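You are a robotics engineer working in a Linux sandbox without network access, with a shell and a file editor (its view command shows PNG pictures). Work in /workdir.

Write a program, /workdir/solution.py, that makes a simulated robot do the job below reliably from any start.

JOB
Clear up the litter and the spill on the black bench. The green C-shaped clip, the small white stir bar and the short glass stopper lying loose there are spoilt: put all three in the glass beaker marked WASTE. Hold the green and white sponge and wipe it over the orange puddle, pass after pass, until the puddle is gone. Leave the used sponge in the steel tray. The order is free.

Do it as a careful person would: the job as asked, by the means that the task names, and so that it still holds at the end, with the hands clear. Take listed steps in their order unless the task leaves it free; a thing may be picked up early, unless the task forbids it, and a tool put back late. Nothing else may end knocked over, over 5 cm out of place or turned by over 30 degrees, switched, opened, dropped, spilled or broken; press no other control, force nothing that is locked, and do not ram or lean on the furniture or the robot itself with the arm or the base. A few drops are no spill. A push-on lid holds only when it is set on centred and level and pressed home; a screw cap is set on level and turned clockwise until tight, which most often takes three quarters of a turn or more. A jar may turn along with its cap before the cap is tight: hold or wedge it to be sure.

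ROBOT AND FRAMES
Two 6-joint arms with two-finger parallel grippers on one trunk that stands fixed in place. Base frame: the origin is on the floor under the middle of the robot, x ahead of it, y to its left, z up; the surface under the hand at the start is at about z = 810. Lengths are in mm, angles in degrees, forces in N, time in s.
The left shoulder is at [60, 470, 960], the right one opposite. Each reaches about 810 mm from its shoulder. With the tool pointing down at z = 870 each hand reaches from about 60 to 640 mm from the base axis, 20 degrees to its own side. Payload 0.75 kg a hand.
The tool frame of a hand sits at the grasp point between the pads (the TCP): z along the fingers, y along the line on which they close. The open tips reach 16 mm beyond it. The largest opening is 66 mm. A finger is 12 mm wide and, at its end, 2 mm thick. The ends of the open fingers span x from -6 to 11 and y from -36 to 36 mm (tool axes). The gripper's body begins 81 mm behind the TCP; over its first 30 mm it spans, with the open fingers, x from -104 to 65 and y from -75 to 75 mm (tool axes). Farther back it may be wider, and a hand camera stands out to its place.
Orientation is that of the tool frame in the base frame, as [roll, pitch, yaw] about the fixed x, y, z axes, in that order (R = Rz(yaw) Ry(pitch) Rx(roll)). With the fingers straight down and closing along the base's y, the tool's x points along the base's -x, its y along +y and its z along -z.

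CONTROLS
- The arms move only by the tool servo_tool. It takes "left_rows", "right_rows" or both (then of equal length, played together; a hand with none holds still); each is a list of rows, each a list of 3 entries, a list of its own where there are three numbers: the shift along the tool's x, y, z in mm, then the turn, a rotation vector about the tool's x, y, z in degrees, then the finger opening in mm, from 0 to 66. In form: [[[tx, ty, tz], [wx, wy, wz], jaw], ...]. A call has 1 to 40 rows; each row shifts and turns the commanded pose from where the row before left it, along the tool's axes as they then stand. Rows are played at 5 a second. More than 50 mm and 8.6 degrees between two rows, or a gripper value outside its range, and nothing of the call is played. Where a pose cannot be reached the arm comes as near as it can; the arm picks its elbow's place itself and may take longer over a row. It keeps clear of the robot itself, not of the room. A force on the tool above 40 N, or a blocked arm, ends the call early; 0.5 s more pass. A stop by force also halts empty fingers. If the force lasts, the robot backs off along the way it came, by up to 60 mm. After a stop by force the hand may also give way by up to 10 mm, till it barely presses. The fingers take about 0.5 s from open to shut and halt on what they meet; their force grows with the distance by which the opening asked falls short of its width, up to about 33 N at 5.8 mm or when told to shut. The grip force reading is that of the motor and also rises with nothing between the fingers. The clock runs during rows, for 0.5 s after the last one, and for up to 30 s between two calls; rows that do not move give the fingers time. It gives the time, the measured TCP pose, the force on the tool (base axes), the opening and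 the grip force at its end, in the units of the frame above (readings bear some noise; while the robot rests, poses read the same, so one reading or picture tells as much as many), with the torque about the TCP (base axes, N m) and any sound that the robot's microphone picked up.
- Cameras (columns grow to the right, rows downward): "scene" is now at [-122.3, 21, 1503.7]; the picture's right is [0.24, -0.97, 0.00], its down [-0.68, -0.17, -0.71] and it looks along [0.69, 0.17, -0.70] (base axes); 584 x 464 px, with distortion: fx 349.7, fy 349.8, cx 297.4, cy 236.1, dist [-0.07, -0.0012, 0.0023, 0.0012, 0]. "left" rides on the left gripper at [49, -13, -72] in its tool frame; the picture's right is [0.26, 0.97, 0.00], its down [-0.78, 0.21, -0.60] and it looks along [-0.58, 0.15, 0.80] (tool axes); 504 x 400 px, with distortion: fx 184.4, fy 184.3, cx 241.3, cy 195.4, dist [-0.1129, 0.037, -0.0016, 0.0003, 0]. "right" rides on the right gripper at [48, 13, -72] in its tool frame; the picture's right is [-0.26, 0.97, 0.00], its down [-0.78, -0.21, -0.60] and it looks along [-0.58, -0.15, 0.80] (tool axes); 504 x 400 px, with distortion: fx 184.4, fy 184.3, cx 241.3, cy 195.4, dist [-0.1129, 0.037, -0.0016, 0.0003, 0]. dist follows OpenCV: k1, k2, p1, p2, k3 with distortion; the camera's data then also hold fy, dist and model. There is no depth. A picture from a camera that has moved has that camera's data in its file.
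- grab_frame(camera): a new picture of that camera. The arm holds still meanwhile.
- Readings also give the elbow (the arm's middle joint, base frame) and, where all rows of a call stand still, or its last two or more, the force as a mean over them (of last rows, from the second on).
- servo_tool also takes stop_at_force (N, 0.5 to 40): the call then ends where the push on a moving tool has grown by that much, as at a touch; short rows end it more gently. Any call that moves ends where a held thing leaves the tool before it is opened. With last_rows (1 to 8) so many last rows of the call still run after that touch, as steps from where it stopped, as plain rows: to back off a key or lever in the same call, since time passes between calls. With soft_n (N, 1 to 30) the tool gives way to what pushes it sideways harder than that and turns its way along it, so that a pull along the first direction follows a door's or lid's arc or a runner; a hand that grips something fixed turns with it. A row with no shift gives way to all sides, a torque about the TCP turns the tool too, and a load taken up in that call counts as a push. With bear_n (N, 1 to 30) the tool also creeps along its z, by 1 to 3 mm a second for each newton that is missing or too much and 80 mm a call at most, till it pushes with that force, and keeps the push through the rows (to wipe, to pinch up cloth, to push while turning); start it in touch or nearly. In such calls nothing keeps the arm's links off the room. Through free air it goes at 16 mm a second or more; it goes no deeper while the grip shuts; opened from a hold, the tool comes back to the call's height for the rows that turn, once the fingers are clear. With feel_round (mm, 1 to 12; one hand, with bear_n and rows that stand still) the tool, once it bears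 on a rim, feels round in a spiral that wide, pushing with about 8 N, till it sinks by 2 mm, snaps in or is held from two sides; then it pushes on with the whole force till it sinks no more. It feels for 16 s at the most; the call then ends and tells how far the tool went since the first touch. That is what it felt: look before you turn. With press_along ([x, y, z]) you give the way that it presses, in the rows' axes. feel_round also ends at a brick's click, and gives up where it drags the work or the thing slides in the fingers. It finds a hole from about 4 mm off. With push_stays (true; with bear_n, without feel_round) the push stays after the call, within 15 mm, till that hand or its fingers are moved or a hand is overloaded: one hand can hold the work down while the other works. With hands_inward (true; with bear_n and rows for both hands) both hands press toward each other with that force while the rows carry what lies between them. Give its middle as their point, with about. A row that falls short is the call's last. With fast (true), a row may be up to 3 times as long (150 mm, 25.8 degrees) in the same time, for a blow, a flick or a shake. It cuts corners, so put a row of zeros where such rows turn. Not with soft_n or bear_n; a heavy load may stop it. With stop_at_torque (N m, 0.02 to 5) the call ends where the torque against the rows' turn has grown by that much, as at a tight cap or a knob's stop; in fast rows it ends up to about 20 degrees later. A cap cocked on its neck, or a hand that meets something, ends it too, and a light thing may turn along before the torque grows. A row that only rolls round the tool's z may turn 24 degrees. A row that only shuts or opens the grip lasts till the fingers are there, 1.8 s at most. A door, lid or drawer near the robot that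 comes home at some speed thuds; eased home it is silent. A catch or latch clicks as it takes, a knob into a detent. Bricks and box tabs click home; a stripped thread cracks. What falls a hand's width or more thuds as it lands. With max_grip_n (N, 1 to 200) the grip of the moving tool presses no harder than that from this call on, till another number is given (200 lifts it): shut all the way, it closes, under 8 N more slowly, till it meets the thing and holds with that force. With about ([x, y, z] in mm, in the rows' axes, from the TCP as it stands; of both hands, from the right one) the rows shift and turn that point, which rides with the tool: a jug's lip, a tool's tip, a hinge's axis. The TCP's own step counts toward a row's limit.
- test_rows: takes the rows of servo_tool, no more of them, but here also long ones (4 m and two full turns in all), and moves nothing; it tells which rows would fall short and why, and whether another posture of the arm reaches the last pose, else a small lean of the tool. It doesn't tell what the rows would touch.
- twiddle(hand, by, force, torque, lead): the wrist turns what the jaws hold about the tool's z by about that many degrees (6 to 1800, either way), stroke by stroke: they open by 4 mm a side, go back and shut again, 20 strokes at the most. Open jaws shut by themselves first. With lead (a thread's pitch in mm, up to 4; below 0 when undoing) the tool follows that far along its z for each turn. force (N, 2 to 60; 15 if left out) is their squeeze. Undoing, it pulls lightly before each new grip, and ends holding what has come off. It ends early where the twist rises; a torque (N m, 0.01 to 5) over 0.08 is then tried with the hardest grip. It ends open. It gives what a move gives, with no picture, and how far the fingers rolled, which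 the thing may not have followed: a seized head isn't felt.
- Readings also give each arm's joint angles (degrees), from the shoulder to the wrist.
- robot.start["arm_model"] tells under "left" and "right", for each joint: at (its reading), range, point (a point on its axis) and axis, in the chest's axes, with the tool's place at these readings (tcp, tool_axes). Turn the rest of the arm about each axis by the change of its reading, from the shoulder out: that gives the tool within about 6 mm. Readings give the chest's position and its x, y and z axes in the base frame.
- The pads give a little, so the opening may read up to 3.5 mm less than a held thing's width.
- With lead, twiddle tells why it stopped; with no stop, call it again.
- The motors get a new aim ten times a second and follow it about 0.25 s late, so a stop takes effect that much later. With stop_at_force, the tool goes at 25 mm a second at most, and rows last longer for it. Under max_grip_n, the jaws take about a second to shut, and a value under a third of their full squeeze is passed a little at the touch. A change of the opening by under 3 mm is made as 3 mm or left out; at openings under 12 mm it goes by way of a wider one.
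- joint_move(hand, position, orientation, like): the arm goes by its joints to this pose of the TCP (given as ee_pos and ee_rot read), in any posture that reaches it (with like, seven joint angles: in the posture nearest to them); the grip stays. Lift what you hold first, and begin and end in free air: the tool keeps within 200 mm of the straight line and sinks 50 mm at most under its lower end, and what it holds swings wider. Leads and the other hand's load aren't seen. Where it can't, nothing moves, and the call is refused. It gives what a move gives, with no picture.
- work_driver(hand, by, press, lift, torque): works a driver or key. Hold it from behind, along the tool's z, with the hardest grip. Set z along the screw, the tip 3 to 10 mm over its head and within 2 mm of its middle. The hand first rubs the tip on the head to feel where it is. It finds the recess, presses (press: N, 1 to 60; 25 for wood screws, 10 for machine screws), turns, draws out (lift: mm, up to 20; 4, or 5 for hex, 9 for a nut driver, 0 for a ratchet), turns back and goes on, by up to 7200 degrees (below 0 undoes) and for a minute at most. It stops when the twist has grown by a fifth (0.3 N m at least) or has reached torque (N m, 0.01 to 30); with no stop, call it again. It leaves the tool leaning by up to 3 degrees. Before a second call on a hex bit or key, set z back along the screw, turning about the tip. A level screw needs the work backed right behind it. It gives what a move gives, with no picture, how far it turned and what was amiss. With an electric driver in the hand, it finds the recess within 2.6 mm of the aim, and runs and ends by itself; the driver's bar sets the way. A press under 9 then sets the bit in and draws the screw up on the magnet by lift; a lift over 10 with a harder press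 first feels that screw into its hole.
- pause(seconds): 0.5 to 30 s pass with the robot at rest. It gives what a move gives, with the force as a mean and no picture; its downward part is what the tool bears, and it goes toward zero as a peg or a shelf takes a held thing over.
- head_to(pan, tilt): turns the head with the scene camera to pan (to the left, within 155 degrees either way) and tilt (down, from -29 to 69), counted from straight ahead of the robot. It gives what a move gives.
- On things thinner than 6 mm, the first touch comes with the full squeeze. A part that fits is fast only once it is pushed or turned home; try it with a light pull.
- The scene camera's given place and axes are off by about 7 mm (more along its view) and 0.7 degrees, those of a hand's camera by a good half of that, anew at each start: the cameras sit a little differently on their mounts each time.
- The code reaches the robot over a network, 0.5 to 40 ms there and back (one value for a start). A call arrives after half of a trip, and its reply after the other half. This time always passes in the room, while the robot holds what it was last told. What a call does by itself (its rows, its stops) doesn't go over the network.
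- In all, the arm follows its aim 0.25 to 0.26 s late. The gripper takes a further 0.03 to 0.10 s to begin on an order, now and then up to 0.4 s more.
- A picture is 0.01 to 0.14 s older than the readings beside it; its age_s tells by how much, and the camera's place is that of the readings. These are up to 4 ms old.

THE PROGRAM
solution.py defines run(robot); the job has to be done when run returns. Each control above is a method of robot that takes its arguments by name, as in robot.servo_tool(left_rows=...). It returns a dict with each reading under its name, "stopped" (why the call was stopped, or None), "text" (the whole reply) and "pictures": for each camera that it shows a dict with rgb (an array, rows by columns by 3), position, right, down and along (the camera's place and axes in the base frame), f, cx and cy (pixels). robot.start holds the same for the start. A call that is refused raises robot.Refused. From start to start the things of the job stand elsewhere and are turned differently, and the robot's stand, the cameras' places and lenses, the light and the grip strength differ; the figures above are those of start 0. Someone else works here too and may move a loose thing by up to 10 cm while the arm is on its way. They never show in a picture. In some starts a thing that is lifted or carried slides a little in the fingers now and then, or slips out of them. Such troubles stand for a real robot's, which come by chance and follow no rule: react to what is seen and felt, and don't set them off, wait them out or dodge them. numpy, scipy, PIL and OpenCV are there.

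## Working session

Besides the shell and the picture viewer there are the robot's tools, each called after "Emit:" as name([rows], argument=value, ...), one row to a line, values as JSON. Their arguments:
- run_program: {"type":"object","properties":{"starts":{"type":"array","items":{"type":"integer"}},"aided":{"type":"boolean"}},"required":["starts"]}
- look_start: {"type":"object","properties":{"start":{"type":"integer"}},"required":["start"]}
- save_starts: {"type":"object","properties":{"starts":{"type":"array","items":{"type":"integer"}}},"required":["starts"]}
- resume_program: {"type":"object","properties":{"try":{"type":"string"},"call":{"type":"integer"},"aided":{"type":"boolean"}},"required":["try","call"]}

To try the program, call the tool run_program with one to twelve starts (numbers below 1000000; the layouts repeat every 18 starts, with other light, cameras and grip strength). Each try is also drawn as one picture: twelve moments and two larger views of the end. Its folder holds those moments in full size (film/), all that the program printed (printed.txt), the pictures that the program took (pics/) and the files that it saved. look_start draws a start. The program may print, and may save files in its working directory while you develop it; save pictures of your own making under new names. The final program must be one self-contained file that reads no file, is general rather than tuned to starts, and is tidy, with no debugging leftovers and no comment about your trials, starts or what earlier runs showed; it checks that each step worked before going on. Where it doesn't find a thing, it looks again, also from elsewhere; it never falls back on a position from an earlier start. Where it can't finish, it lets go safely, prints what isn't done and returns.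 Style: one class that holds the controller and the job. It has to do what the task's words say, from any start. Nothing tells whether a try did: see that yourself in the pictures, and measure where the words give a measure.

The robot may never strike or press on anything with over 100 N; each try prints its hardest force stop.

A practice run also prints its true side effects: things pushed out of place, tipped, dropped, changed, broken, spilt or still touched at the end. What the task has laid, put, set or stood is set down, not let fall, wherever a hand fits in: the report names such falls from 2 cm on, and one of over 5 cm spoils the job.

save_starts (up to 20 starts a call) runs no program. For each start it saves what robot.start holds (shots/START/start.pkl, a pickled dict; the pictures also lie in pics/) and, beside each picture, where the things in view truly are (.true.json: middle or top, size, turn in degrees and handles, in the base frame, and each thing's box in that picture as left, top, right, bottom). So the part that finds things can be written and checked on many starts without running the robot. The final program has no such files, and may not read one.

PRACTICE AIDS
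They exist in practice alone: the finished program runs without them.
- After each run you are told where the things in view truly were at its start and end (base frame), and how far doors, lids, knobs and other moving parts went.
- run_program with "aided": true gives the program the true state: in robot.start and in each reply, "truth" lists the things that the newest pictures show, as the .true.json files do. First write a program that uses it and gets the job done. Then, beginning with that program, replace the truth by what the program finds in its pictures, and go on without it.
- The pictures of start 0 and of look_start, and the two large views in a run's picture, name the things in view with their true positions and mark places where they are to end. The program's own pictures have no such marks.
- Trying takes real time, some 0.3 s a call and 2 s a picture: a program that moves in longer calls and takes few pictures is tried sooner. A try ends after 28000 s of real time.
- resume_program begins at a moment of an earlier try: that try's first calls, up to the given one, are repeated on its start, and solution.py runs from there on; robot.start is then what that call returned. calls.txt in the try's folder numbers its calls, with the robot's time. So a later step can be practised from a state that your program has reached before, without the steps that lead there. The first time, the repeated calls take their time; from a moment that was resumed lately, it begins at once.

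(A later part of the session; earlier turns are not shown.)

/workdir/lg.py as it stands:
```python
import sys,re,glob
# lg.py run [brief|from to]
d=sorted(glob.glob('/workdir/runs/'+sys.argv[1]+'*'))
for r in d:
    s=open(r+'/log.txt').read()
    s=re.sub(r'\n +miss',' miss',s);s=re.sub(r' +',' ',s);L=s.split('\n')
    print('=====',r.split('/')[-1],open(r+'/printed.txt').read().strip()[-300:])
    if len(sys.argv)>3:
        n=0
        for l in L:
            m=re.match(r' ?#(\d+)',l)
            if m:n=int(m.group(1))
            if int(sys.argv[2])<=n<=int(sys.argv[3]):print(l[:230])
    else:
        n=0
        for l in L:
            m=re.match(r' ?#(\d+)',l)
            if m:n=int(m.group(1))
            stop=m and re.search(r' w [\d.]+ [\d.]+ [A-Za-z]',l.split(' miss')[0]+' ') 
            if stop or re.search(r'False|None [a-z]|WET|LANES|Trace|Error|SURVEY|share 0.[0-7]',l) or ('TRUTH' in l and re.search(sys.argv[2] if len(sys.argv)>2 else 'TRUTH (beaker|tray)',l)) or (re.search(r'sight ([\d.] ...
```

Emit:
run_program(starts=[2,4,5,6,7,9,11,12,13], aided=true)

```text
start 2: the program ran to its end; ended at 239 s after 182 calls; force stops 0; side effects: none; picture: runs/010_start2/film.png
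truly, at the start (base frame, mm): joint clip middle [296.0, 166.0, 816.0], turned 41.0 degrees; waste beaker middle [575.0, 268.0, 863.0], turned -98.0 degrees; stir bar middle [385.0, 122.0, 814.0], turned 126.0 degrees; glass stopper middle [345.0, 53.0, 828.0], turned -156.0 degrees; sponge middle [275.0, 258.0, 826.0]; steel tray top [305.0, -100.0, 813.0], turned -90.0 degrees; drying frame middle [520.0, -672.0, 928.0], turned -90.0 degrees; record sheet middle [525.0, 575.0, 810.0], its own corners [[382.0, 688.0, 810.0], [371.0, 478.0, 810.0], [668.0, 462.0, 810.0], [679.0, 672.0, 810.0]], 100% lying open; crystallising dish middle [765.0, 518.0, 1156.0], turned -153.0 degrees; wide-mouth bottle middle [740.0, 410.0, 917.0], turned -130.0 degrees; calculator 0 key middle [521.0, 123.0, 826.0], slid to -0.0 (shut 0.0, open 2.0); calculator 1 key middle [545.0, 120.0, 828.0], slid to -0.0 (shut 0.0, open 2.0); measuring cylinder middle [735.0, 532.0, 890.0], turned -130.0 degrees; calculator 4 key middle [568.0, 117.0, 830.0], slid to -0.0 (shut 0.0, open 2.0); calculator point key middle [517.0, 94.0, 826.0], slid to -0.0 (shut 0.0, open 2.0); calculator 2 key middle [540.0, 91.0, 828.0], slid to -0.0 (shut 0.0, open 2.0)
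truly, at the end (base frame, mm): joint clip middle [559.0, 277.0, 824.0], turned -144.0 degrees; waste beaker middle [576.0, 268.0, 863.0], turned -98.0 degrees; glass stopper middle [579.0, 257.0, 832.0], turned -122.0 degrees; sponge middle [302.0, -86.0, 830.0]; steel tray top [305.0, -100.0, 813.0], turned -90.0 degrees; calculator 0 key middle [521.0, 123.0, 826.0], slid to -0.0 (shut 0.0, open 2.0); calculator point key middle [517.0, 94.0, 826.0], slid to -0.0 (shut 0.0, open 2.0); calculator 1 key middle [545.0, 120.0, 828.0], slid to -0.0 (shut 0.0, open 2.0); calculator 2 key middle [540.0, 91.0, 828.0], slid to -0.0 (shut 0.0, open 2.0); calculator equals key middle [513.0, 65.0, 826.0], slid to -0.0 (shut 0.0, open 2.0); calculator 4 key middle [568.0, 117.0, 830.0], slid to -0.0 (shut 0.0, open 2.0); calculator 5 key middle [564.0, 88.0, 830.0], slid to -0.0 (shut 0.0, open 2.0); calculator 3 key middle [536.0, 62.0, 828.0], slid to -0.0 (shut 0.0, open 2.0); calculator 7 key middle [591.0, 114.0, 832.0], slid to -0.0 (shut 0.0, open 2.0); calculator plus key middle [509.0, 36.0, 826.0], slid to -0.0 (shut 0.0, open 2.0); calculator 6 key middle [560.0, 59.0, 830.0], slid to -0.0 (shut 0.0, open 2.0)
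truly, parts that move: calculator 0 key slides from 0 (shut) to 2 (open) mm: -0 at the start, -0 to -0 on the way, -0 at the end; calculator 1 key slides from 0 (shut) to 2 (open) mm: -0 at the start, -0 to -0 on the way, -0 at the end; calculator 4 key slides from 0 (shut) to 2 (open) mm: -0 at the start, -0 to -0 on the way, -0 at the end; calculator point key slides from 0 (shut) to 2 (open) mm: -0 at the start, -0 to -0 on the way, -0 at the end; calculator 2 key slides from 0 (shut) to 2 (open) mm: -0 at the start, -0 to -0 on the way, -0 at the end; calculator 7 key slides from 0 (shut) to 2 (open) mm: -0 at the start, -0 to -0 on the way, -0 at the end; calculator equals key slides from 0 (shut) to 2 (open) mm: -0 at the start, -0 to -0 on the way, -0 at the end; calculator 5 key slides from 0 (shut) to 2 (open) mm: -0 at the start, -0 to -0 on the way, -0 at the end
All done.

start 4: the program ran to its end; ended at 228 s after 177 calls; force stops 0; side effects: none; picture: runs/010_start4/film.png
truly, at the start (base frame, mm): joint clip middle [311.0, 181.0, 816.0], turned 32.0 degrees; waste beaker middle [552.0, 287.0, 863.0], turned 89.0 degrees; stir bar middle [361.0, 93.0, 814.0], turned -29.0 degrees; glass stopper middle [273.0, 65.0, 828.0], turned 42.0 degrees; sponge middle [272.0, 339.0, 826.0]; steel tray top [305.0, -100.0, 813.0], turned -90.0 degrees; drying frame middle [520.0, -672.0, 928.0], turned -90.0 degrees
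truly, at the end (base frame, mm): joint clip middle [567.0, 268.0, 820.0], turned -153.0 degrees; waste beaker middle [556.0, 284.0, 863.0], turned 89.0 degrees; stir bar middle [560.0, 264.0, 818.0], turned 6.0 degrees; glass stopper middle [541.0, 288.0, 832.0], turned 104.0 degrees; sponge middle [300.0, -87.0, 830.0]; steel tray top [305.0, -100.0, 813.0], turned -90.0 degrees; calculator 0 key middle [521.0, 123.0, 826.0], slid to -0.0 (shut 0.0, open 2.0); calculator point key middle [517.0, 94.0, 826.0], slid to -0.0 (shut 0.0, open 2.0); calculator 1 key middle [545.0, 120.0, 828.0], slid to -0.0 (shut 0.0, open 2.0); calculator 2 key middle [540.0, 91.0, 828.0], slid to -0.0 (shut 0.0, open 2.0); calculator 4 key middle [568.0, 117.0, 830.0], slid to -0.0 (shut 0.0, open 2.0); calculator equals key middle [513.0, 65.0, 826.0], slid to -0.0 (shut 0.0, open 2.0); calculator 5 key middle [564.0, 88.0, 830.0], slid to -0.0 (shut 0.0, open 2.0); calculator 3 key middle [536.0, 62.0, 828.0], slid to -0.0 (shut 0.0, open 2.0); calculator 7 key middle [591.0, 114.0, 832.0], slid to -0.0 (shut 0.0, open 2.0); calculator plus key middle [509.0, 36.0, 826.0], slid to -0.0 (shut 0.0, open 2.0)
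truly, parts that move: calculator 0 key slides from 0 (shut) to 2 (open) mm: -0 at the start, -0 to -0 on the way, -0 at the end; calculator 1 key slides from 0 (shut) to 2 (open) mm: -0 at the start, -0 to -0 on the way, -0 at the end; calculator point key slides from 0 (shut) to 2 (open) mm: -0 at the start, -0 to -0 on the way, -0 at the end; calculator 4 key slides from 0 (shut) to 2 (open) mm: -0 at the start, -0 to -0 on the way, -0 at the end; calculator 2 key slides from 0 (shut) to 2 (open) mm: -0 at the start, -0 to -0 on the way, -0 at the end; calculator 7 key slides from 0 (shut) to 2 (open) mm: -0 at the start, -0 to -0 on the way, -0 at the end; calculator equals key slides from 0 (shut) to 2 (open) mm: -0 at the start, -0 to -0 on the way, -0 at the end; calculator 5 key slides from 0 (shut) to 2 (open) mm: -0 at the start, -0 to -0 on the way, -0 at the end
All done.

start 5: the program ran to its end; ended at 361 s after 261 calls; force stops 0; side effects: sponge tipped; picture: runs/010_start5/film.png
truly, at the start (base frame, mm): joint clip middle [302.0, 129.0, 816.0], turned 57.0 degrees; waste beaker middle [424.0, 312.0, 863.0], turned -42.0 degrees; stir bar middle [367.0, 54.0, 814.0], turned 67.0 degrees; glass stopper middle [266.0, 71.0, 828.0], turned 35.0 degrees; sponge middle [276.0, 299.0, 826.0]; steel tray top [305.0, -150.0, 813.0], turned -90.0 degrees; steel tray middle [305.0, -150.0, 831.0], turned -90.0 degrees; calculator plus key middle [509.0, -14.0, 826.0], slid to -0.0 (shut 0.0, open 2.0); calculator equals key middle [513.0, 15.0, 826.0], slid to -0.0 (shut 0.0, open 2.0); calculator point key middle [517.0, 44.0, 826.0], slid to -0.0 (shut 0.0, open 2.0); calculator minus key middle [532.0, -17.0, 828.0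], slid to -0.0 (shut 0.0, open 2.0); calculator 3 key middle [536.0, 12.0, 828.0], slid to -0.0 (shut 0.0, open 2.0); calculator 0 key middle [521.0, 73.0, 826.0], slid to -0.0 (shut 0.0, open 2.0); calculator 2 key middle [540.0, 41.0, 828.0], slid to -0.0 (shut 0.0, open 2.0); calculator times key middle [555.0, -20.0, 830.0], slid to -0.0 (shut 0.0, open 2.0); glass rod middle [520.0, -125.0, 813.0], turned -156.0 degrees
truly, at the end (base frame, mm): joint clip middle [448.0, 310.0, 820.0], turned 66.0 degrees; waste beaker middle [427.0, 312.0, 863.0], turned -41.0 degrees; stir bar middle [412.0, 290.0, 818.0], turned -22.0 degrees; glass stopper middle [408.0, 313.0, 832.0], turned 111.0 degrees; sponge middle [302.0, -139.0, 846.0]; steel tray top [304.0, -149.0, 813.0], turned -90.0 degrees; calculator 0 key middle [521.0, 73.0, 826.0], slid to -0.0 (shut 0.0, open 2.0); calculator point key middle [517.0, 44.0, 826.0], slid to -0.0 (shut 0.0, open 2.0); calculator equals key middle [513.0, 15.0, 826.0], slid to -0.0 (shut 0.0, open 2.0); calculator 1 key middle [545.0, 70.0, 828.0], slid to -0.0 (shut 0.0, open 2.0); calculator 2 key middle [540.0, 41.0, 828.0], slid to -0.0 (shut 0.0, open 2.0); calculator plus key middle [509.0, -14.0, 826.0], slid to -0.0 (shut 0.0, open 2.0); calculator 3 key middle [536.0, 12.0, 828.0], slid to -0.0 (shut 0.0, open 2.0); calculator 4 key middle [568.0, 67.0, 830.0], slid to -0.0 (shut 0.0, open 2.0); steel tray middle [304.0, -149.0, 831.0], turned -90.0 degrees; calculator minus key middle [532.0, -17.0, 828.0], slid to -0.0 (shut 0.0, open 2.0)
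truly, parts that move: calculator plus key slides from 0 (shut) to 2 (open) mm: -0 at the start, -0 to -0 on the way, -0 at the end; calculator equals key slides from 0 (shut) to 2 (open) mm: -0 at the start, -0 to -0 on the way, -0 at the end; calculator point key slides from 0 (shut) to 2 (open) mm: -0 at the start, -0 to -0 on the way, -0 at the end; calculator minus key slides from 0 (shut) to 2 (open) mm: -0 at the start, -0 to -0 on the way, -0 at the end; calculator 3 key slides from 0 (shut) to 2 (open) mm: -0 at the start, -0 to -0 on the way, -0 at the end; calculator 0 key slides from 0 (shut) to 2 (open) mm: -0 at the start, -0 to -0 on the way, -0 at the end; calculator 2 key slides from 0 (shut) to 2 (open) mm: -0 at the start, -0 to -0 on the way, -0 at the end; calculator times key slides from 0 (shut) to 2 (open) mm: -0 at the start, -0 to -0 on the way, -0 at the end
Not done: the puddle is not wiped up; the sponge is not in the tray

start 6: the program ran to its end; ended at 235 s after 186 calls; force stops 0; side effects: none; picture: runs/010_start6/film.png
truly, at the start (base frame, mm): joint clip middle [306.0, 59.0, 816.0], turned -98.0 degrees; waste beaker middle [551.0, 279.0, 863.0], turned -156.0 degrees; stir bar middle [263.0, 127.0, 814.0], turned 149.0 degrees; glass stopper middle [321.0, 123.0, 828.0], turned 87.0 degrees; sponge middle [333.0, 347.0, 826.0]; steel tray top [305.0, -150.0, 813.0], turned -90.0 degrees; drying frame middle [520.0, -722.0, 928.0], turned -90.0 degrees; record sheet middle [525.0, 525.0, 810.0], its own corners [[382.0, 638.0, 810.0], [371.0, 428.0, 810.0], [668.0, 412.0, 810.0], [679.0, 622.0, 810.0]], 100% lying open; crystallising dish middle [765.0, 468.0, 1156.0], turned -153.0 degrees
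truly, at the end (base frame, mm): joint clip middle [570.0, 295.0, 824.0], turned -128.0 degrees; waste beaker middle [555.0, 282.0, 863.0], turned -154.0 degrees; stir bar middle [564.0, 298.0, 818.0], turned -43.0 degrees; glass stopper middle [544.0, 265.0, 832.0], turned 144.0 degrees; sponge middle [306.0, -139.0, 830.0]; steel tray top [305.0, -150.0, 813.0], turned -90.0 degrees; calculator 0 key middle [521.0, 73.0, 826.0], slid to -0.0 (shut 0.0, open 2.0); calculator 1 key middle [545.0, 70.0, 828.0], slid to -0.0 (shut 0.0, open 2.0); calculator point key middle [517.0, 44.0, 826.0], slid to -0.0 (shut 0.0, open 2.0); calculator 4 key middle [568.0, 67.0, 830.0], slid to -0.0 (shut 0.0, open 2.0); calculator 2 key middle [540.0, 41.0, 828.0], slid to -0.0 (shut 0.0, open 2.0); calculator equals key middle [513.0, 15.0, 826.0], slid to -0.0 (shut 0.0, open 2.0); calculator 5 key middle [564.0, 38.0, 830.0], slid to -0.0 (shut 0.0, open 2.0); calculator 7 key middle [591.0, 64.0, 832.0], slid to -0.0 (shut 0.0, open 2.0); calculator 3 key middle [536.0, 12.0, 828.0], slid to -0.0 (shut 0.0, open 2.0); calculator 8 key middle [587.0, 35.0, 832.0], slid to -0.0 (shut 0.0, open 2.0)
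truly, parts that move: calculator 0 key slides from 0 (shut) to 2 (open) mm: -0 at the start, -0 to -0 on the way, -0 at the end; calculator 1 key slides from 0 (shut) to 2 (open) mm: -0 at the start, -0 to -0 on the way, -0 at the end; calculator point key slides from 0 (shut) to 2 (open) mm: -0 at the start, -0 to -0 on the way, -0 at the end; calculator 4 key slides from 0 (shut) to 2 (open) mm: -0 at the start, -0 to -0 on the way, -0 at the end; calculator 2 key slides from 0 (shut) to 2 (open) mm: -0 at the start, -0 to -0 on the way, -0 at the end; calculator 7 key slides from 0 (shut) to 2 (open) mm: -0 at the start, -0 to -0 on the way, -0 at the end; calculator equals key slides from 0 (shut) to 2 (open) mm: -0 at the start, -0 to -0 on the way, -0 at the end; calculator 5 key slides from 0 (shut) to 2 (open) mm: -0 at the start, -0 to -0 on the way, -0 at the end
All done.

start 7: the program ran to its end; ended at 341 s after 284 calls; force stops 0; side effects: sponge tipped; sponge is still touched; picture: runs/010_start7/film.png
truly, at the start (base frame, mm): joint clip middle [253.0, 229.0, 816.0], turned 1.0 degrees; waste beaker middle [497.0, 290.0, 863.0], turned 85.0 degrees; stir bar middle [307.0, 174.0, 814.0], turned 3.0 degrees; glass stopper middle [308.0, 2.0, 828.0], turned 132.0 degrees; sponge middle [301.0, 345.0, 826.0]; steel tray top [305.0, -150.0, 813.0], turned -90.0 degrees; drying frame middle [520.0, -722.0, 928.0], turned -90.0 degrees; calculator 0 key middle [521.0, 73.0, 826.0], slid to -0.0 (shut 0.0, open 2.0)
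truly, at the end (base frame, mm): joint clip middle [505.0, 308.0, 829.0], turned 19.0 degrees; waste beaker middle [497.0, 290.0, 863.0], turned 85.0 degrees; stir bar middle [510.0, 299.0, 821.0], turned 20.0 degrees; glass stopper middle [490.0, 282.0, 832.0], turned -178.0 degrees; sponge middle [262.0, 160.0, 999.0]; steel tray top [305.0, -150.0, 813.0], turned -90.0 degrees; calculator 0 key middle [521.0, 73.0, 826.0], slid to -0.0 (shut 0.0, open 2.0); calculator point key middle [517.0, 44.0, 826.0], slid to -0.0 (shut 0.0, open 2.0); calculator equals key middle [513.0, 15.0, 826.0], slid to -0.0 (shut 0.0, open 2.0); calculator 1 key middle [545.0, 70.0, 828.0], slid to -0.0 (shut 0.0, open 2.0); calculator 2 key middle [540.0, 41.0, 828.0], slid to -0.0 (shut 0.0, open 2.0); calculator plus key middle [509.0, -14.0, 826.0], slid to -0.0 (shut 0.0, open 2.0); calculator 3 key middle [536.0, 12.0, 828.0], slid to -0.0 (shut 0.0, open 2.0); steel tray middle [305.0, -150.0, 831.0], turned -90.0 degrees; calculator 4 key middle [568.0, 67.0, 830.0], slid to -0.0 (shut 0.0, open 2.0); drying frame middle [520.0, -722.0, 928.0], turned -90.0 degrees
truly, parts that move: calculator 0 key slides from 0 (shut) to 2 (open) mm: -0 at the start, -0 to -0 on the way, -0 at the end; calculator 1 key slides from 0 (shut) to 2 (open) mm: -0 at the start, -0 to -0 on the way, -0 at the end; calculator point key slides from 0 (shut) to 2 (open) mm: -0 at the start, -0 to -0 on the way, -0 at the end; calculator 4 key slides from 0 (shut) to 2 (open) mm: -0 at the start, -0 to -0 on the way, -0 at the end; calculator 2 key slides from 0 (shut) to 2 (open) mm: -0 at the start, -0 to -0 on the way, -0 at the end; calculator 7 key slides from 0 (shut) to 2 (open) mm: -0 at the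 start, -0 to -0 on the way, -0 at the end; calculator 5 key slides from 0 (shut) to 2 (open) mm: -0 at the start, -0 to -0 on the way, -0 at the end; calculator equals key slides from 0 (shut) to 2 (open) mm: -0 at the start, -0 to -0 on the way, -0 at the end
Not done: the puddle is not wiped up; the sponge is not in the tray

start 9: the program ran to its end; ended at 277 s after 222 calls; force stops 0; side effects: none; picture: runs/010_start9/film.png
truly, at the start (base frame, mm): joint clip middle [304.0, 208.0, 816.0], turned 69.0 degrees; waste beaker middle [605.0, 268.0, 863.0], turned -18.0 degrees; stir bar middle [371.0, 134.0, 814.0], turned 126.0 degrees; glass stopper middle [452.0, 83.0, 828.0], turned -117.0 degrees; sponge middle [344.0, 408.0, 826.0]; steel tray top [355.0, -100.0, 813.0], turned -90.0 degrees; drying frame middle [570.0, -672.0, 928.0], turned -90.0 degrees
truly, at the end (base frame, mm): joint clip middle [590.0, 263.0, 828.0], turned 173.0 degrees; waste beaker middle [610.0, 260.0, 863.0], turned -18.0 degrees; sponge middle [351.0, -89.0, 830.0]; steel tray top [355.0, -100.0, 813.0], turned -90.0 degrees; calculator 0 key middle [571.0, 123.0, 826.0], slid to -0.0 (shut 0.0, open 2.0); calculator point key middle [567.0, 94.0, 826.0], slid to -0.0 (shut 0.0, open 2.0); calculator 1 key middle [595.0, 120.0, 828.0], slid to -0.0 (shut 0.0, open 2.0); calculator equals key middle [563.0, 65.0, 826.0], slid to -0.0 (shut 0.0, open 2.0); calculator 2 key middle [590.0, 91.0, 828.0], slid to -0.0 (shut 0.0, open 2.0); calculator 4 key middle [618.0, 117.0, 830.0], slid to -0.0 (shut 0.0, open 2.0); calculator 3 key middle [586.0, 62.0, 828.0], slid to -0.0 (shut 0.0, open 2.0); calculator plus key middle [559.0, 36.0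, 826.0], slid to -0.0 (shut 0.0, open 2.0); calculator 5 key middle [614.0, 88.0, 830.0], slid to -0.0 (shut 0.0, open 2.0); calculator 7 key middle [641.0, 114.0, 832.0], slid to -0.0 (shut 0.0, open 2.0); calculator minus key middle [582.0, 33.0, 828.0], slid to -0.0 (shut 0.0, open 2.0); calculator 6 key middle [610.0, 59.0, 830.0], slid to -0.0 (shut 0.0, open 2.0)
truly, parts that move: calculator 0 key slides from 0 (shut) to 2 (open) mm: -0 at the start, -0 to -0 on the way, -0 at the end; calculator 1 key slides from 0 (shut) to 2 (open) mm: -0 at the start, -0 to -0 on the way, -0 at the end; calculator point key slides from 0 (shut) to 2 (open) mm: -0 at the start, -0 to -0 on the way, -0 at the end; calculator 2 key slides from 0 (shut) to 2 (open) mm: -0 at the start, -0 to -0 on the way, -0 at the end; calculator equals key slides from 0 (shut) to 2 (open) mm: -0 at the start, -0 to -0 on the way, -0 at the end; calculator 3 key slides from 0 (shut) to 2 (open) mm: -0 at the start, -0 to -0 on the way, -0 at the end; calculator plus key slides from 0 (shut) to 2 (open) mm: -0 at the start, -0 to -0 on the way, -0 at the end; calculator 6 key slides from 0 (shut) to 2 (open) mm: -0 at the start, -0 to -0 on the way, -0 at the end
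All done.

start 11: the program ran to its end; ended at 230 s after 181 calls; force stops 0; side effects: none; picture: runs/010_start11/film.png
truly, at the start (base frame, mm): joint clip middle [329.0, 332.0, 816.0], turned 60.0 degrees; waste beaker middle [597.0, 244.0, 863.0], turned -37.0 degrees; stir bar middle [417.0, 132.0, 814.0], turned -3.0 degrees; glass stopper middle [343.0, 65.0, 828.0], turned 137.0 degrees; sponge middle [459.0, 360.0, 826.0]; steel tray top [355.0, -100.0, 813.0], turned -90.0 degrees; drying frame middle [570.0, -672.0, 928.0], turned -90.0 degrees
truly, at the end (base frame, mm): joint clip middle [608.0, 248.0, 820.0], turned -161.0 degrees; waste beaker middle [597.0, 245.0, 863.0], turned -37.0 degrees; glass stopper middle [582.0, 243.0, 827.0], turned -8.0 degrees; sponge middle [354.0, -88.0, 830.0]; steel tray top [355.0, -100.0, 813.0], turned -90.0 degrees; calculator 0 key middle [571.0, 123.0, 826.0], slid to -0.0 (shut 0.0, open 2.0); calculator point key middle [567.0, 94.0, 826.0], slid to -0.0 (shut 0.0, open 2.0); calculator 1 key middle [595.0, 120.0, 828.0], slid to -0.0 (shut 0.0, open 2.0); calculator equals key middle [563.0, 65.0, 826.0], slid to -0.0 (shut 0.0, open 2.0); calculator 2 key middle [590.0, 91.0, 828.0], slid to -0.0 (shut 0.0, open 2.0); calculator 4 key middle [618.0, 117.0, 830.0], slid to -0.0 (shut 0.0, open 2.0); calculator 3 key middle [586.0, 62.0, 828.0], slid to -0.0 (shut 0.0, open 2.0); calculator plus key middle [559.0, 36.0, 826.0], slid to -0.0 (shut 0.0, open 2.0); calculator 5 key middle [614.0, 88.0, 830.0], slid to -0.0 (shut 0.0, open 2.0); calculator 7 key middle [641.0, 114.0, 832.0], slid to -0.0 (shut 0.0, open 2.0); calculator minus key middle [582.0, 33.0, 828.0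], slid to -0.0 (shut 0.0, open 2.0)
truly, parts that move: calculator 0 key slides from 0 (shut) to 2 (open) mm: -0 at the start, -0 to -0 on the way, -0 at the end; calculator 1 key slides from 0 (shut) to 2 (open) mm: -0 at the start, -0 to -0 on the way, -0 at the end; calculator point key slides from 0 (shut) to 2 (open) mm: -0 at the start, -0 to -0 on the way, -0 at the end; calculator 4 key slides from 0 (shut) to 2 (open) mm: -0 at the start, -0 to -0 on the way, -0 at the end; calculator 2 key slides from 0 (shut) to 2 (open) mm: -0 at the start, -0 to -0 on the way, -0 at the end; calculator equals key slides from 0 (shut) to 2 (open) mm: -0 at the start, -0 to -0 on the way, -0 at the end; calculator 5 key slides from 0 (shut) to 2 (open) mm: -0 at the start, -0 to -0 on the way, -0 at the end; calculator 7 key slides from 0 (shut) to 2 (open) mm: -0 at the start, -0 to -0 on the way, -0 at the end
All done.

start 12: the program ran to its end; ended at 226 s after 185 calls; force stops 0; side effects: none; picture: runs/010_start12/film.png
truly, at the start (base frame, mm): joint clip middle [252.0, 106.0, 816.0], turned -178.0 degrees; waste beaker middle [513.0, 273.0, 863.0], turned 147.0 degrees; stir bar middle [325.0, 166.0, 814.0], turned 150.0 degrees; glass stopper middle [275.0, 29.0, 828.0], turned 176.0 degrees; sponge middle [310.0, 327.0, 826.0]; steel tray top [305.0, -150.0, 813.0], turned -90.0 degrees; record sheet middle [525.0, 525.0, 810.0], its own corners [[382.0, 638.0, 810.0], [371.0, 428.0, 810.0], [668.0, 412.0, 810.0], [679.0, 622.0, 810.0]], 100% lying open; drying frame middle [520.0, -722.0, 928.0], turned -90.0 degrees; crystallising dish middle [765.0, 468.0, 1156.0], turned -153.0 degrees; wide-mouth bottle middle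 [740.0, 360.0, 917.0], turned -130.0 degrees; calculator 0 key middle [521.0, 73.0, 826.0], slid to -0.0 (shut 0.0, open 2.0); measuring cylinder middle [735.0, 482.0, 890.0], turned -130.0 degrees; calculator 1 key middle [545.0, 70.0, 828.0], slid to -0.0 (shut 0.0, open 2.0); dropping bottle middle [793.0, 548.0, 1182.0], turned -139.0 degrees; calculator 4 key middle [568.0, 67.0, 830.0], slid to -0.0 (shut 0.0, open 2.0); calculator point key middle [517.0, 44.0, 826.0], slid to -0.0 (shut 0.0, open 2.0)
truly, at the end (base frame, mm): joint clip middle [516.0, 294.0, 828.0], turned 158.0 degrees; waste beaker middle [513.0, 272.0, 863.0], turned 147.0 degrees; stir bar middle [532.0, 250.0, 818.0], turned -138.0 degrees; glass stopper middle [497.0, 270.0, 827.0], turned 48.0 degrees; sponge middle [313.0, -134.0, 830.0]; steel tray top [304.0, -148.0, 813.0], turned -90.0 degrees; calculator 0 key middle [521.0, 73.0, 826.0], slid to -0.0 (shut 0.0, open 2.0); calculator 1 key middle [545.0, 70.0, 828.0], slid to -0.0 (shut 0.0, open 2.0); calculator point key middle [517.0, 44.0, 826.0], slid to -0.0 (shut 0.0, open 2.0); calculator 4 key middle [568.0, 67.0, 830.0], slid to -0.0 (shut 0.0, open 2.0); calculator 2 key middle [540.0, 41.0, 828.0], slid to -0.0 (shut 0.0, open 2.0); calculator equals key middle [513.0, 15.0, 826.0], slid to -0.0 (shut 0.0, open 2.0); calculator 7 key middle [591.0, 64.0, 832.0], slid to -0.0 (shut 0.0, open 2.0); calculator 5 key middle [564.0, 38.0, 830.0], slid to -0.0 (shut 0.0, open 2.0); calculator 3 key middle [536.0, 12.0, 828.0], slid to -0.0 (shut 0.0, open 2.0); calculator 8 key middle [587.0, 35.0, 832.0], slid to -0.0 (shut 0.0, open 2.0)
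truly, parts that move: calculator 0 key slides from 0 (shut) to 2 (open) mm: -0 at the start, -0 to -0 on the way, -0 at the end; calculator 1 key slides from 0 (shut) to 2 (open) mm: -0 at the start, -0 to -0 on the way, -0 at the end; calculator 4 key slides from 0 (shut) to 2 (open) mm: -0 at the start, -0 to -0 on the way, -0 at the end; calculator point key slides from 0 (shut) to 2 (open) mm: -0 at the start, -0 to -0 on the way, -0 at the end; calculator 2 key slides from 0 (shut) to 2 (open) mm: -0 at the start, -0 to -0 on the way, -0 at the end; calculator 7 key slides from 0 (shut) to 2 (open) mm: -0 at the start, -0 to -0 on the way, -0 at the end; calculator 5 key slides from 0 (shut) to 2 (open) mm: -0 at the start, -0 to -0 on the way, -0 at the end; calculator equals key slides from 0 (shut) to 2 (open) mm: -0 at the start, -0 to -0 on the way, -0 at the end
All done.

start 13: the program ran to its end; ended at 403 s after 327 calls; force stops 0; side effects: none; picture: runs/010_start13/film.png
truly, at the start (base frame, mm): joint clip middle [315.0, 107.0, 816.0], turned 94.0 degrees; waste beaker middle [494.0, 256.0, 863.0], turned 99.0 degrees; stir bar middle [405.0, 79.0, 814.0], turned 168.0 degrees; glass stopper middle [259.0, 77.0, 828.0], turned 91.0 degrees; sponge middle [294.0, 209.0, 826.0]; steel tray top [305.0, -150.0, 813.0], turned -90.0 degrees; steel tray middle [305.0, -150.0, 831.0], turned -90.0 degrees; record sheet middle [525.0, 525.0, 810.0], its own corners [[382.0, 638.0, 810.0], [371.0, 428.0, 810.0], [668.0, 412.0, 810.0], [679.0, 622.0, 810.0]], 100% lying open; calculator plus key middle [509.0, -14.0, 826.0], slid to -0.0 (shut 0.0, open 2.0); calculator equals key middle [513.0, 15.0, 826.0], slid to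 -0.0 (shut 0.0, open 2.0); calculator point key middle [517.0, 44.0, 826.0], slid to -0.0 (shut 0.0, open 2.0); calculator minus key middle [532.0, -17.0, 828.0], slid to -0.0 (shut 0.0, open 2.0); crystallising dish middle [765.0, 467.0, 1156.0], turned -153.0 degrees; calculator 3 key middle [536.0, 12.0, 828.0], slid to -0.0 (shut 0.0, open 2.0); calculator 0 key middle [521.0, 73.0, 826.0], slid to -0.0 (shut 0.0, open 2.0); calculator 2 key middle [540.0, 41.0, 828.0], slid to -0.0 (shut 0.0, open 2.0)
truly, at the end (base frame, mm): joint clip middle [475.0, 250.0, 829.0], turned -101.0 degrees; waste beaker middle [496.0, 255.0, 863.0], turned 99.0 degrees; stir bar middle [495.0, 266.0, 818.0], turned -170.0 degrees; glass stopper middle [505.0, 245.0, 832.0], turned 91.0 degrees; sponge middle [301.0, -128.0, 830.0]; steel tray top [305.0, -150.0, 813.0], turned -90.0 degrees; calculator 0 key middle [521.0, 73.0, 826.0], slid to -0.0 (shut 0.0, open 2.0); calculator 1 key middle [545.0, 70.0, 828.0], slid to -0.0 (shut 0.0, open 2.0); calculator point key middle [517.0, 44.0, 826.0], slid to -0.0 (shut 0.0, open 2.0); calculator 4 key middle [568.0, 67.0, 830.0], slid to -0.0 (shut 0.0, open 2.0); calculator 2 key middle [540.0, 41.0, 828.0], slid to -0.0 (shut 0.0, open 2.0); calculator equals key middle [513.0, 15.0, 826.0], slid to -0.0 (shut 0.0, open 2.0); calculator 5 key middle [564.0, 38.0, 830.0], slid to -0.0 (shut 0.0, open 2.0); calculator 7 key middle [591.0, 63.0, 832.0], slid to -0.0 (shut 0.0, open 2.0); calculator 3 key middle [536.0, 12.0, 828.0], slid to -0.0 (shut 0.0, open 2.0); calculator 8 key middle [587.0, 34.0, 832.0], slid to -0.0 (shut 0.0, open 2.0)
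truly, parts that move: calculator plus key slides from 0 (shut) to 2 (open) mm: -0 at the start, -0 to -0 on the way, -0 at the end; calculator equals key slides from 0 (shut) to 2 (open) mm: -0 at the start, -0 to -0 on the way, -0 at the end; calculator point key slides from 0 (shut) to 2 (open) mm: -0 at the start, -0 to -0 on the way, -0 at the end; calculator minus key slides from 0 (shut) to 2 (open) mm: -0 at the start, -0 to -0 on the way, -0 at the end; calculator 3 key slides from 0 (shut) to 2 (open) mm: -0 at the start, -0 to -0 on the way, -0 at the end; calculator 0 key slides from 0 (shut) to 2 (open) mm: -0 at the start, -0 to -0 on the way, -0 at the end; calculator 2 key slides from 0 (shut) to 2 (open) mm: -0 at the start, -0 to -0 on the way, -0 at the end; calculator 1 key slides from 0 (shut) to 2 (open) mm: -0 at the start, -0 to -0 on the way, -0 at the end
All done.
```

```bash
cd /workdir; python3 lg.py 010 NONE | grep -v 'LANES\|WET 0.0\|^1[45] SURVEY' | cut -c1-190 | awk '/=====/{n=0} n++<22'
```

```text
===== 010_start11 All done.
181 SURVEY ['sponge', 'tray'] views 4 rays 39
===== 010_start12 All done.
17  sight 8.6 stopper [283.1 24.9] grain 1.3 yaw 130 grown 0.9 misfit 0.47 merit 0.88 whole 1 ERR [ 8.1 -4.1]
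36  sight 5.1 beaker [516.3 276.7] grain 1.0 yaw 0 grown 0.5 misfit 0.79 merit 0.69 whole 1 ERR [3.3 3.7]
48  sight 5.4 clip [254.3 103. ] grain 1.2 yaw -177 grown 1.2 misfit 0.27 merit 0.97 whole 1 ERR [ 2.3 -3. ]
185 SURVEY ['sponge', 'tray'] views 4 rays 40
===== 010_start13 All done.
160  WET 740.25 [414.3 212.1]
176  WET 697.5 [415.2 212.4]
192  WET 463.5 [413.6 215.8]
209  WET 432.0 [414.1 215.9]
226  WET 454.5 [413.5 216.3]
226 < wipe False
249 SURVEY ['sponge', 'tray'] views 4 rays 38
327 SURVEY ['sponge', 'tray'] views 4 rays 45
===== 010_start2 All done.
182 SURVEY ['sponge', 'tray'] views 4 rays 41
===== 010_start4 All done.
62  sight 5.4 beaker [548. 283.8] grain 0.9 yaw 0 grown 0.5 misfit 0.78 merit 0.70 whole 1 ERR [-8. -0.2]
177 SURVEY ['sponge', 'tray'] views 4 rays 40
===== 010_start5 Not done: the puddle is not wiped up; the sponge is not in the tray
156  WET 310.5 [399.5 225.7]
156 < wipe False
177 SURVEY ['sponge', 'tray'] views 4 rays 33
229  WET 308.25 [399.6 225.6]
229 < wipe False
261 SURVEY ['sponge', 'tray'] views 9 rays 38
===== 010_start6 All done.
186 SURVEY ['sponge', 'tray'] views 4 rays 38
===== 010_start7 Not done: the puddle is not wiped up; the sponge is not in the tray
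154  WET 2799.0 [416.3 194.8]
182  WET 2310.75 [418. 197.9]
208  WET 1881.0 [417.6 202.4]
236  WET 814.5 [407.8 215.2]
253  WET 699.75 [409.8 215. ]
253 < wipe False
257  sight None tray [ 307.5 -155.2] grain 2.6 yaw 90 grown -0.0 misfit 1.09 merit 0.42 whole 0 ERR [ 2.5 -5.2]
284 SURVEY ['sponge', 'tray'] views 9 rays 36
===== 010_start9 All done.
69  sight 9.6 beaker [614.9 253.3] grain 0.9 yaw 0 grown 1.1 misfit 0.97 merit 0.87 whole 1 ERR [ 4.9 -6.7]
166  WET 27.0 [429.1 219.4]
184  WET 63.0 [454.3 247.2]
222 SURVEY ['sponge', 'tray'] views 4 rays 42
```

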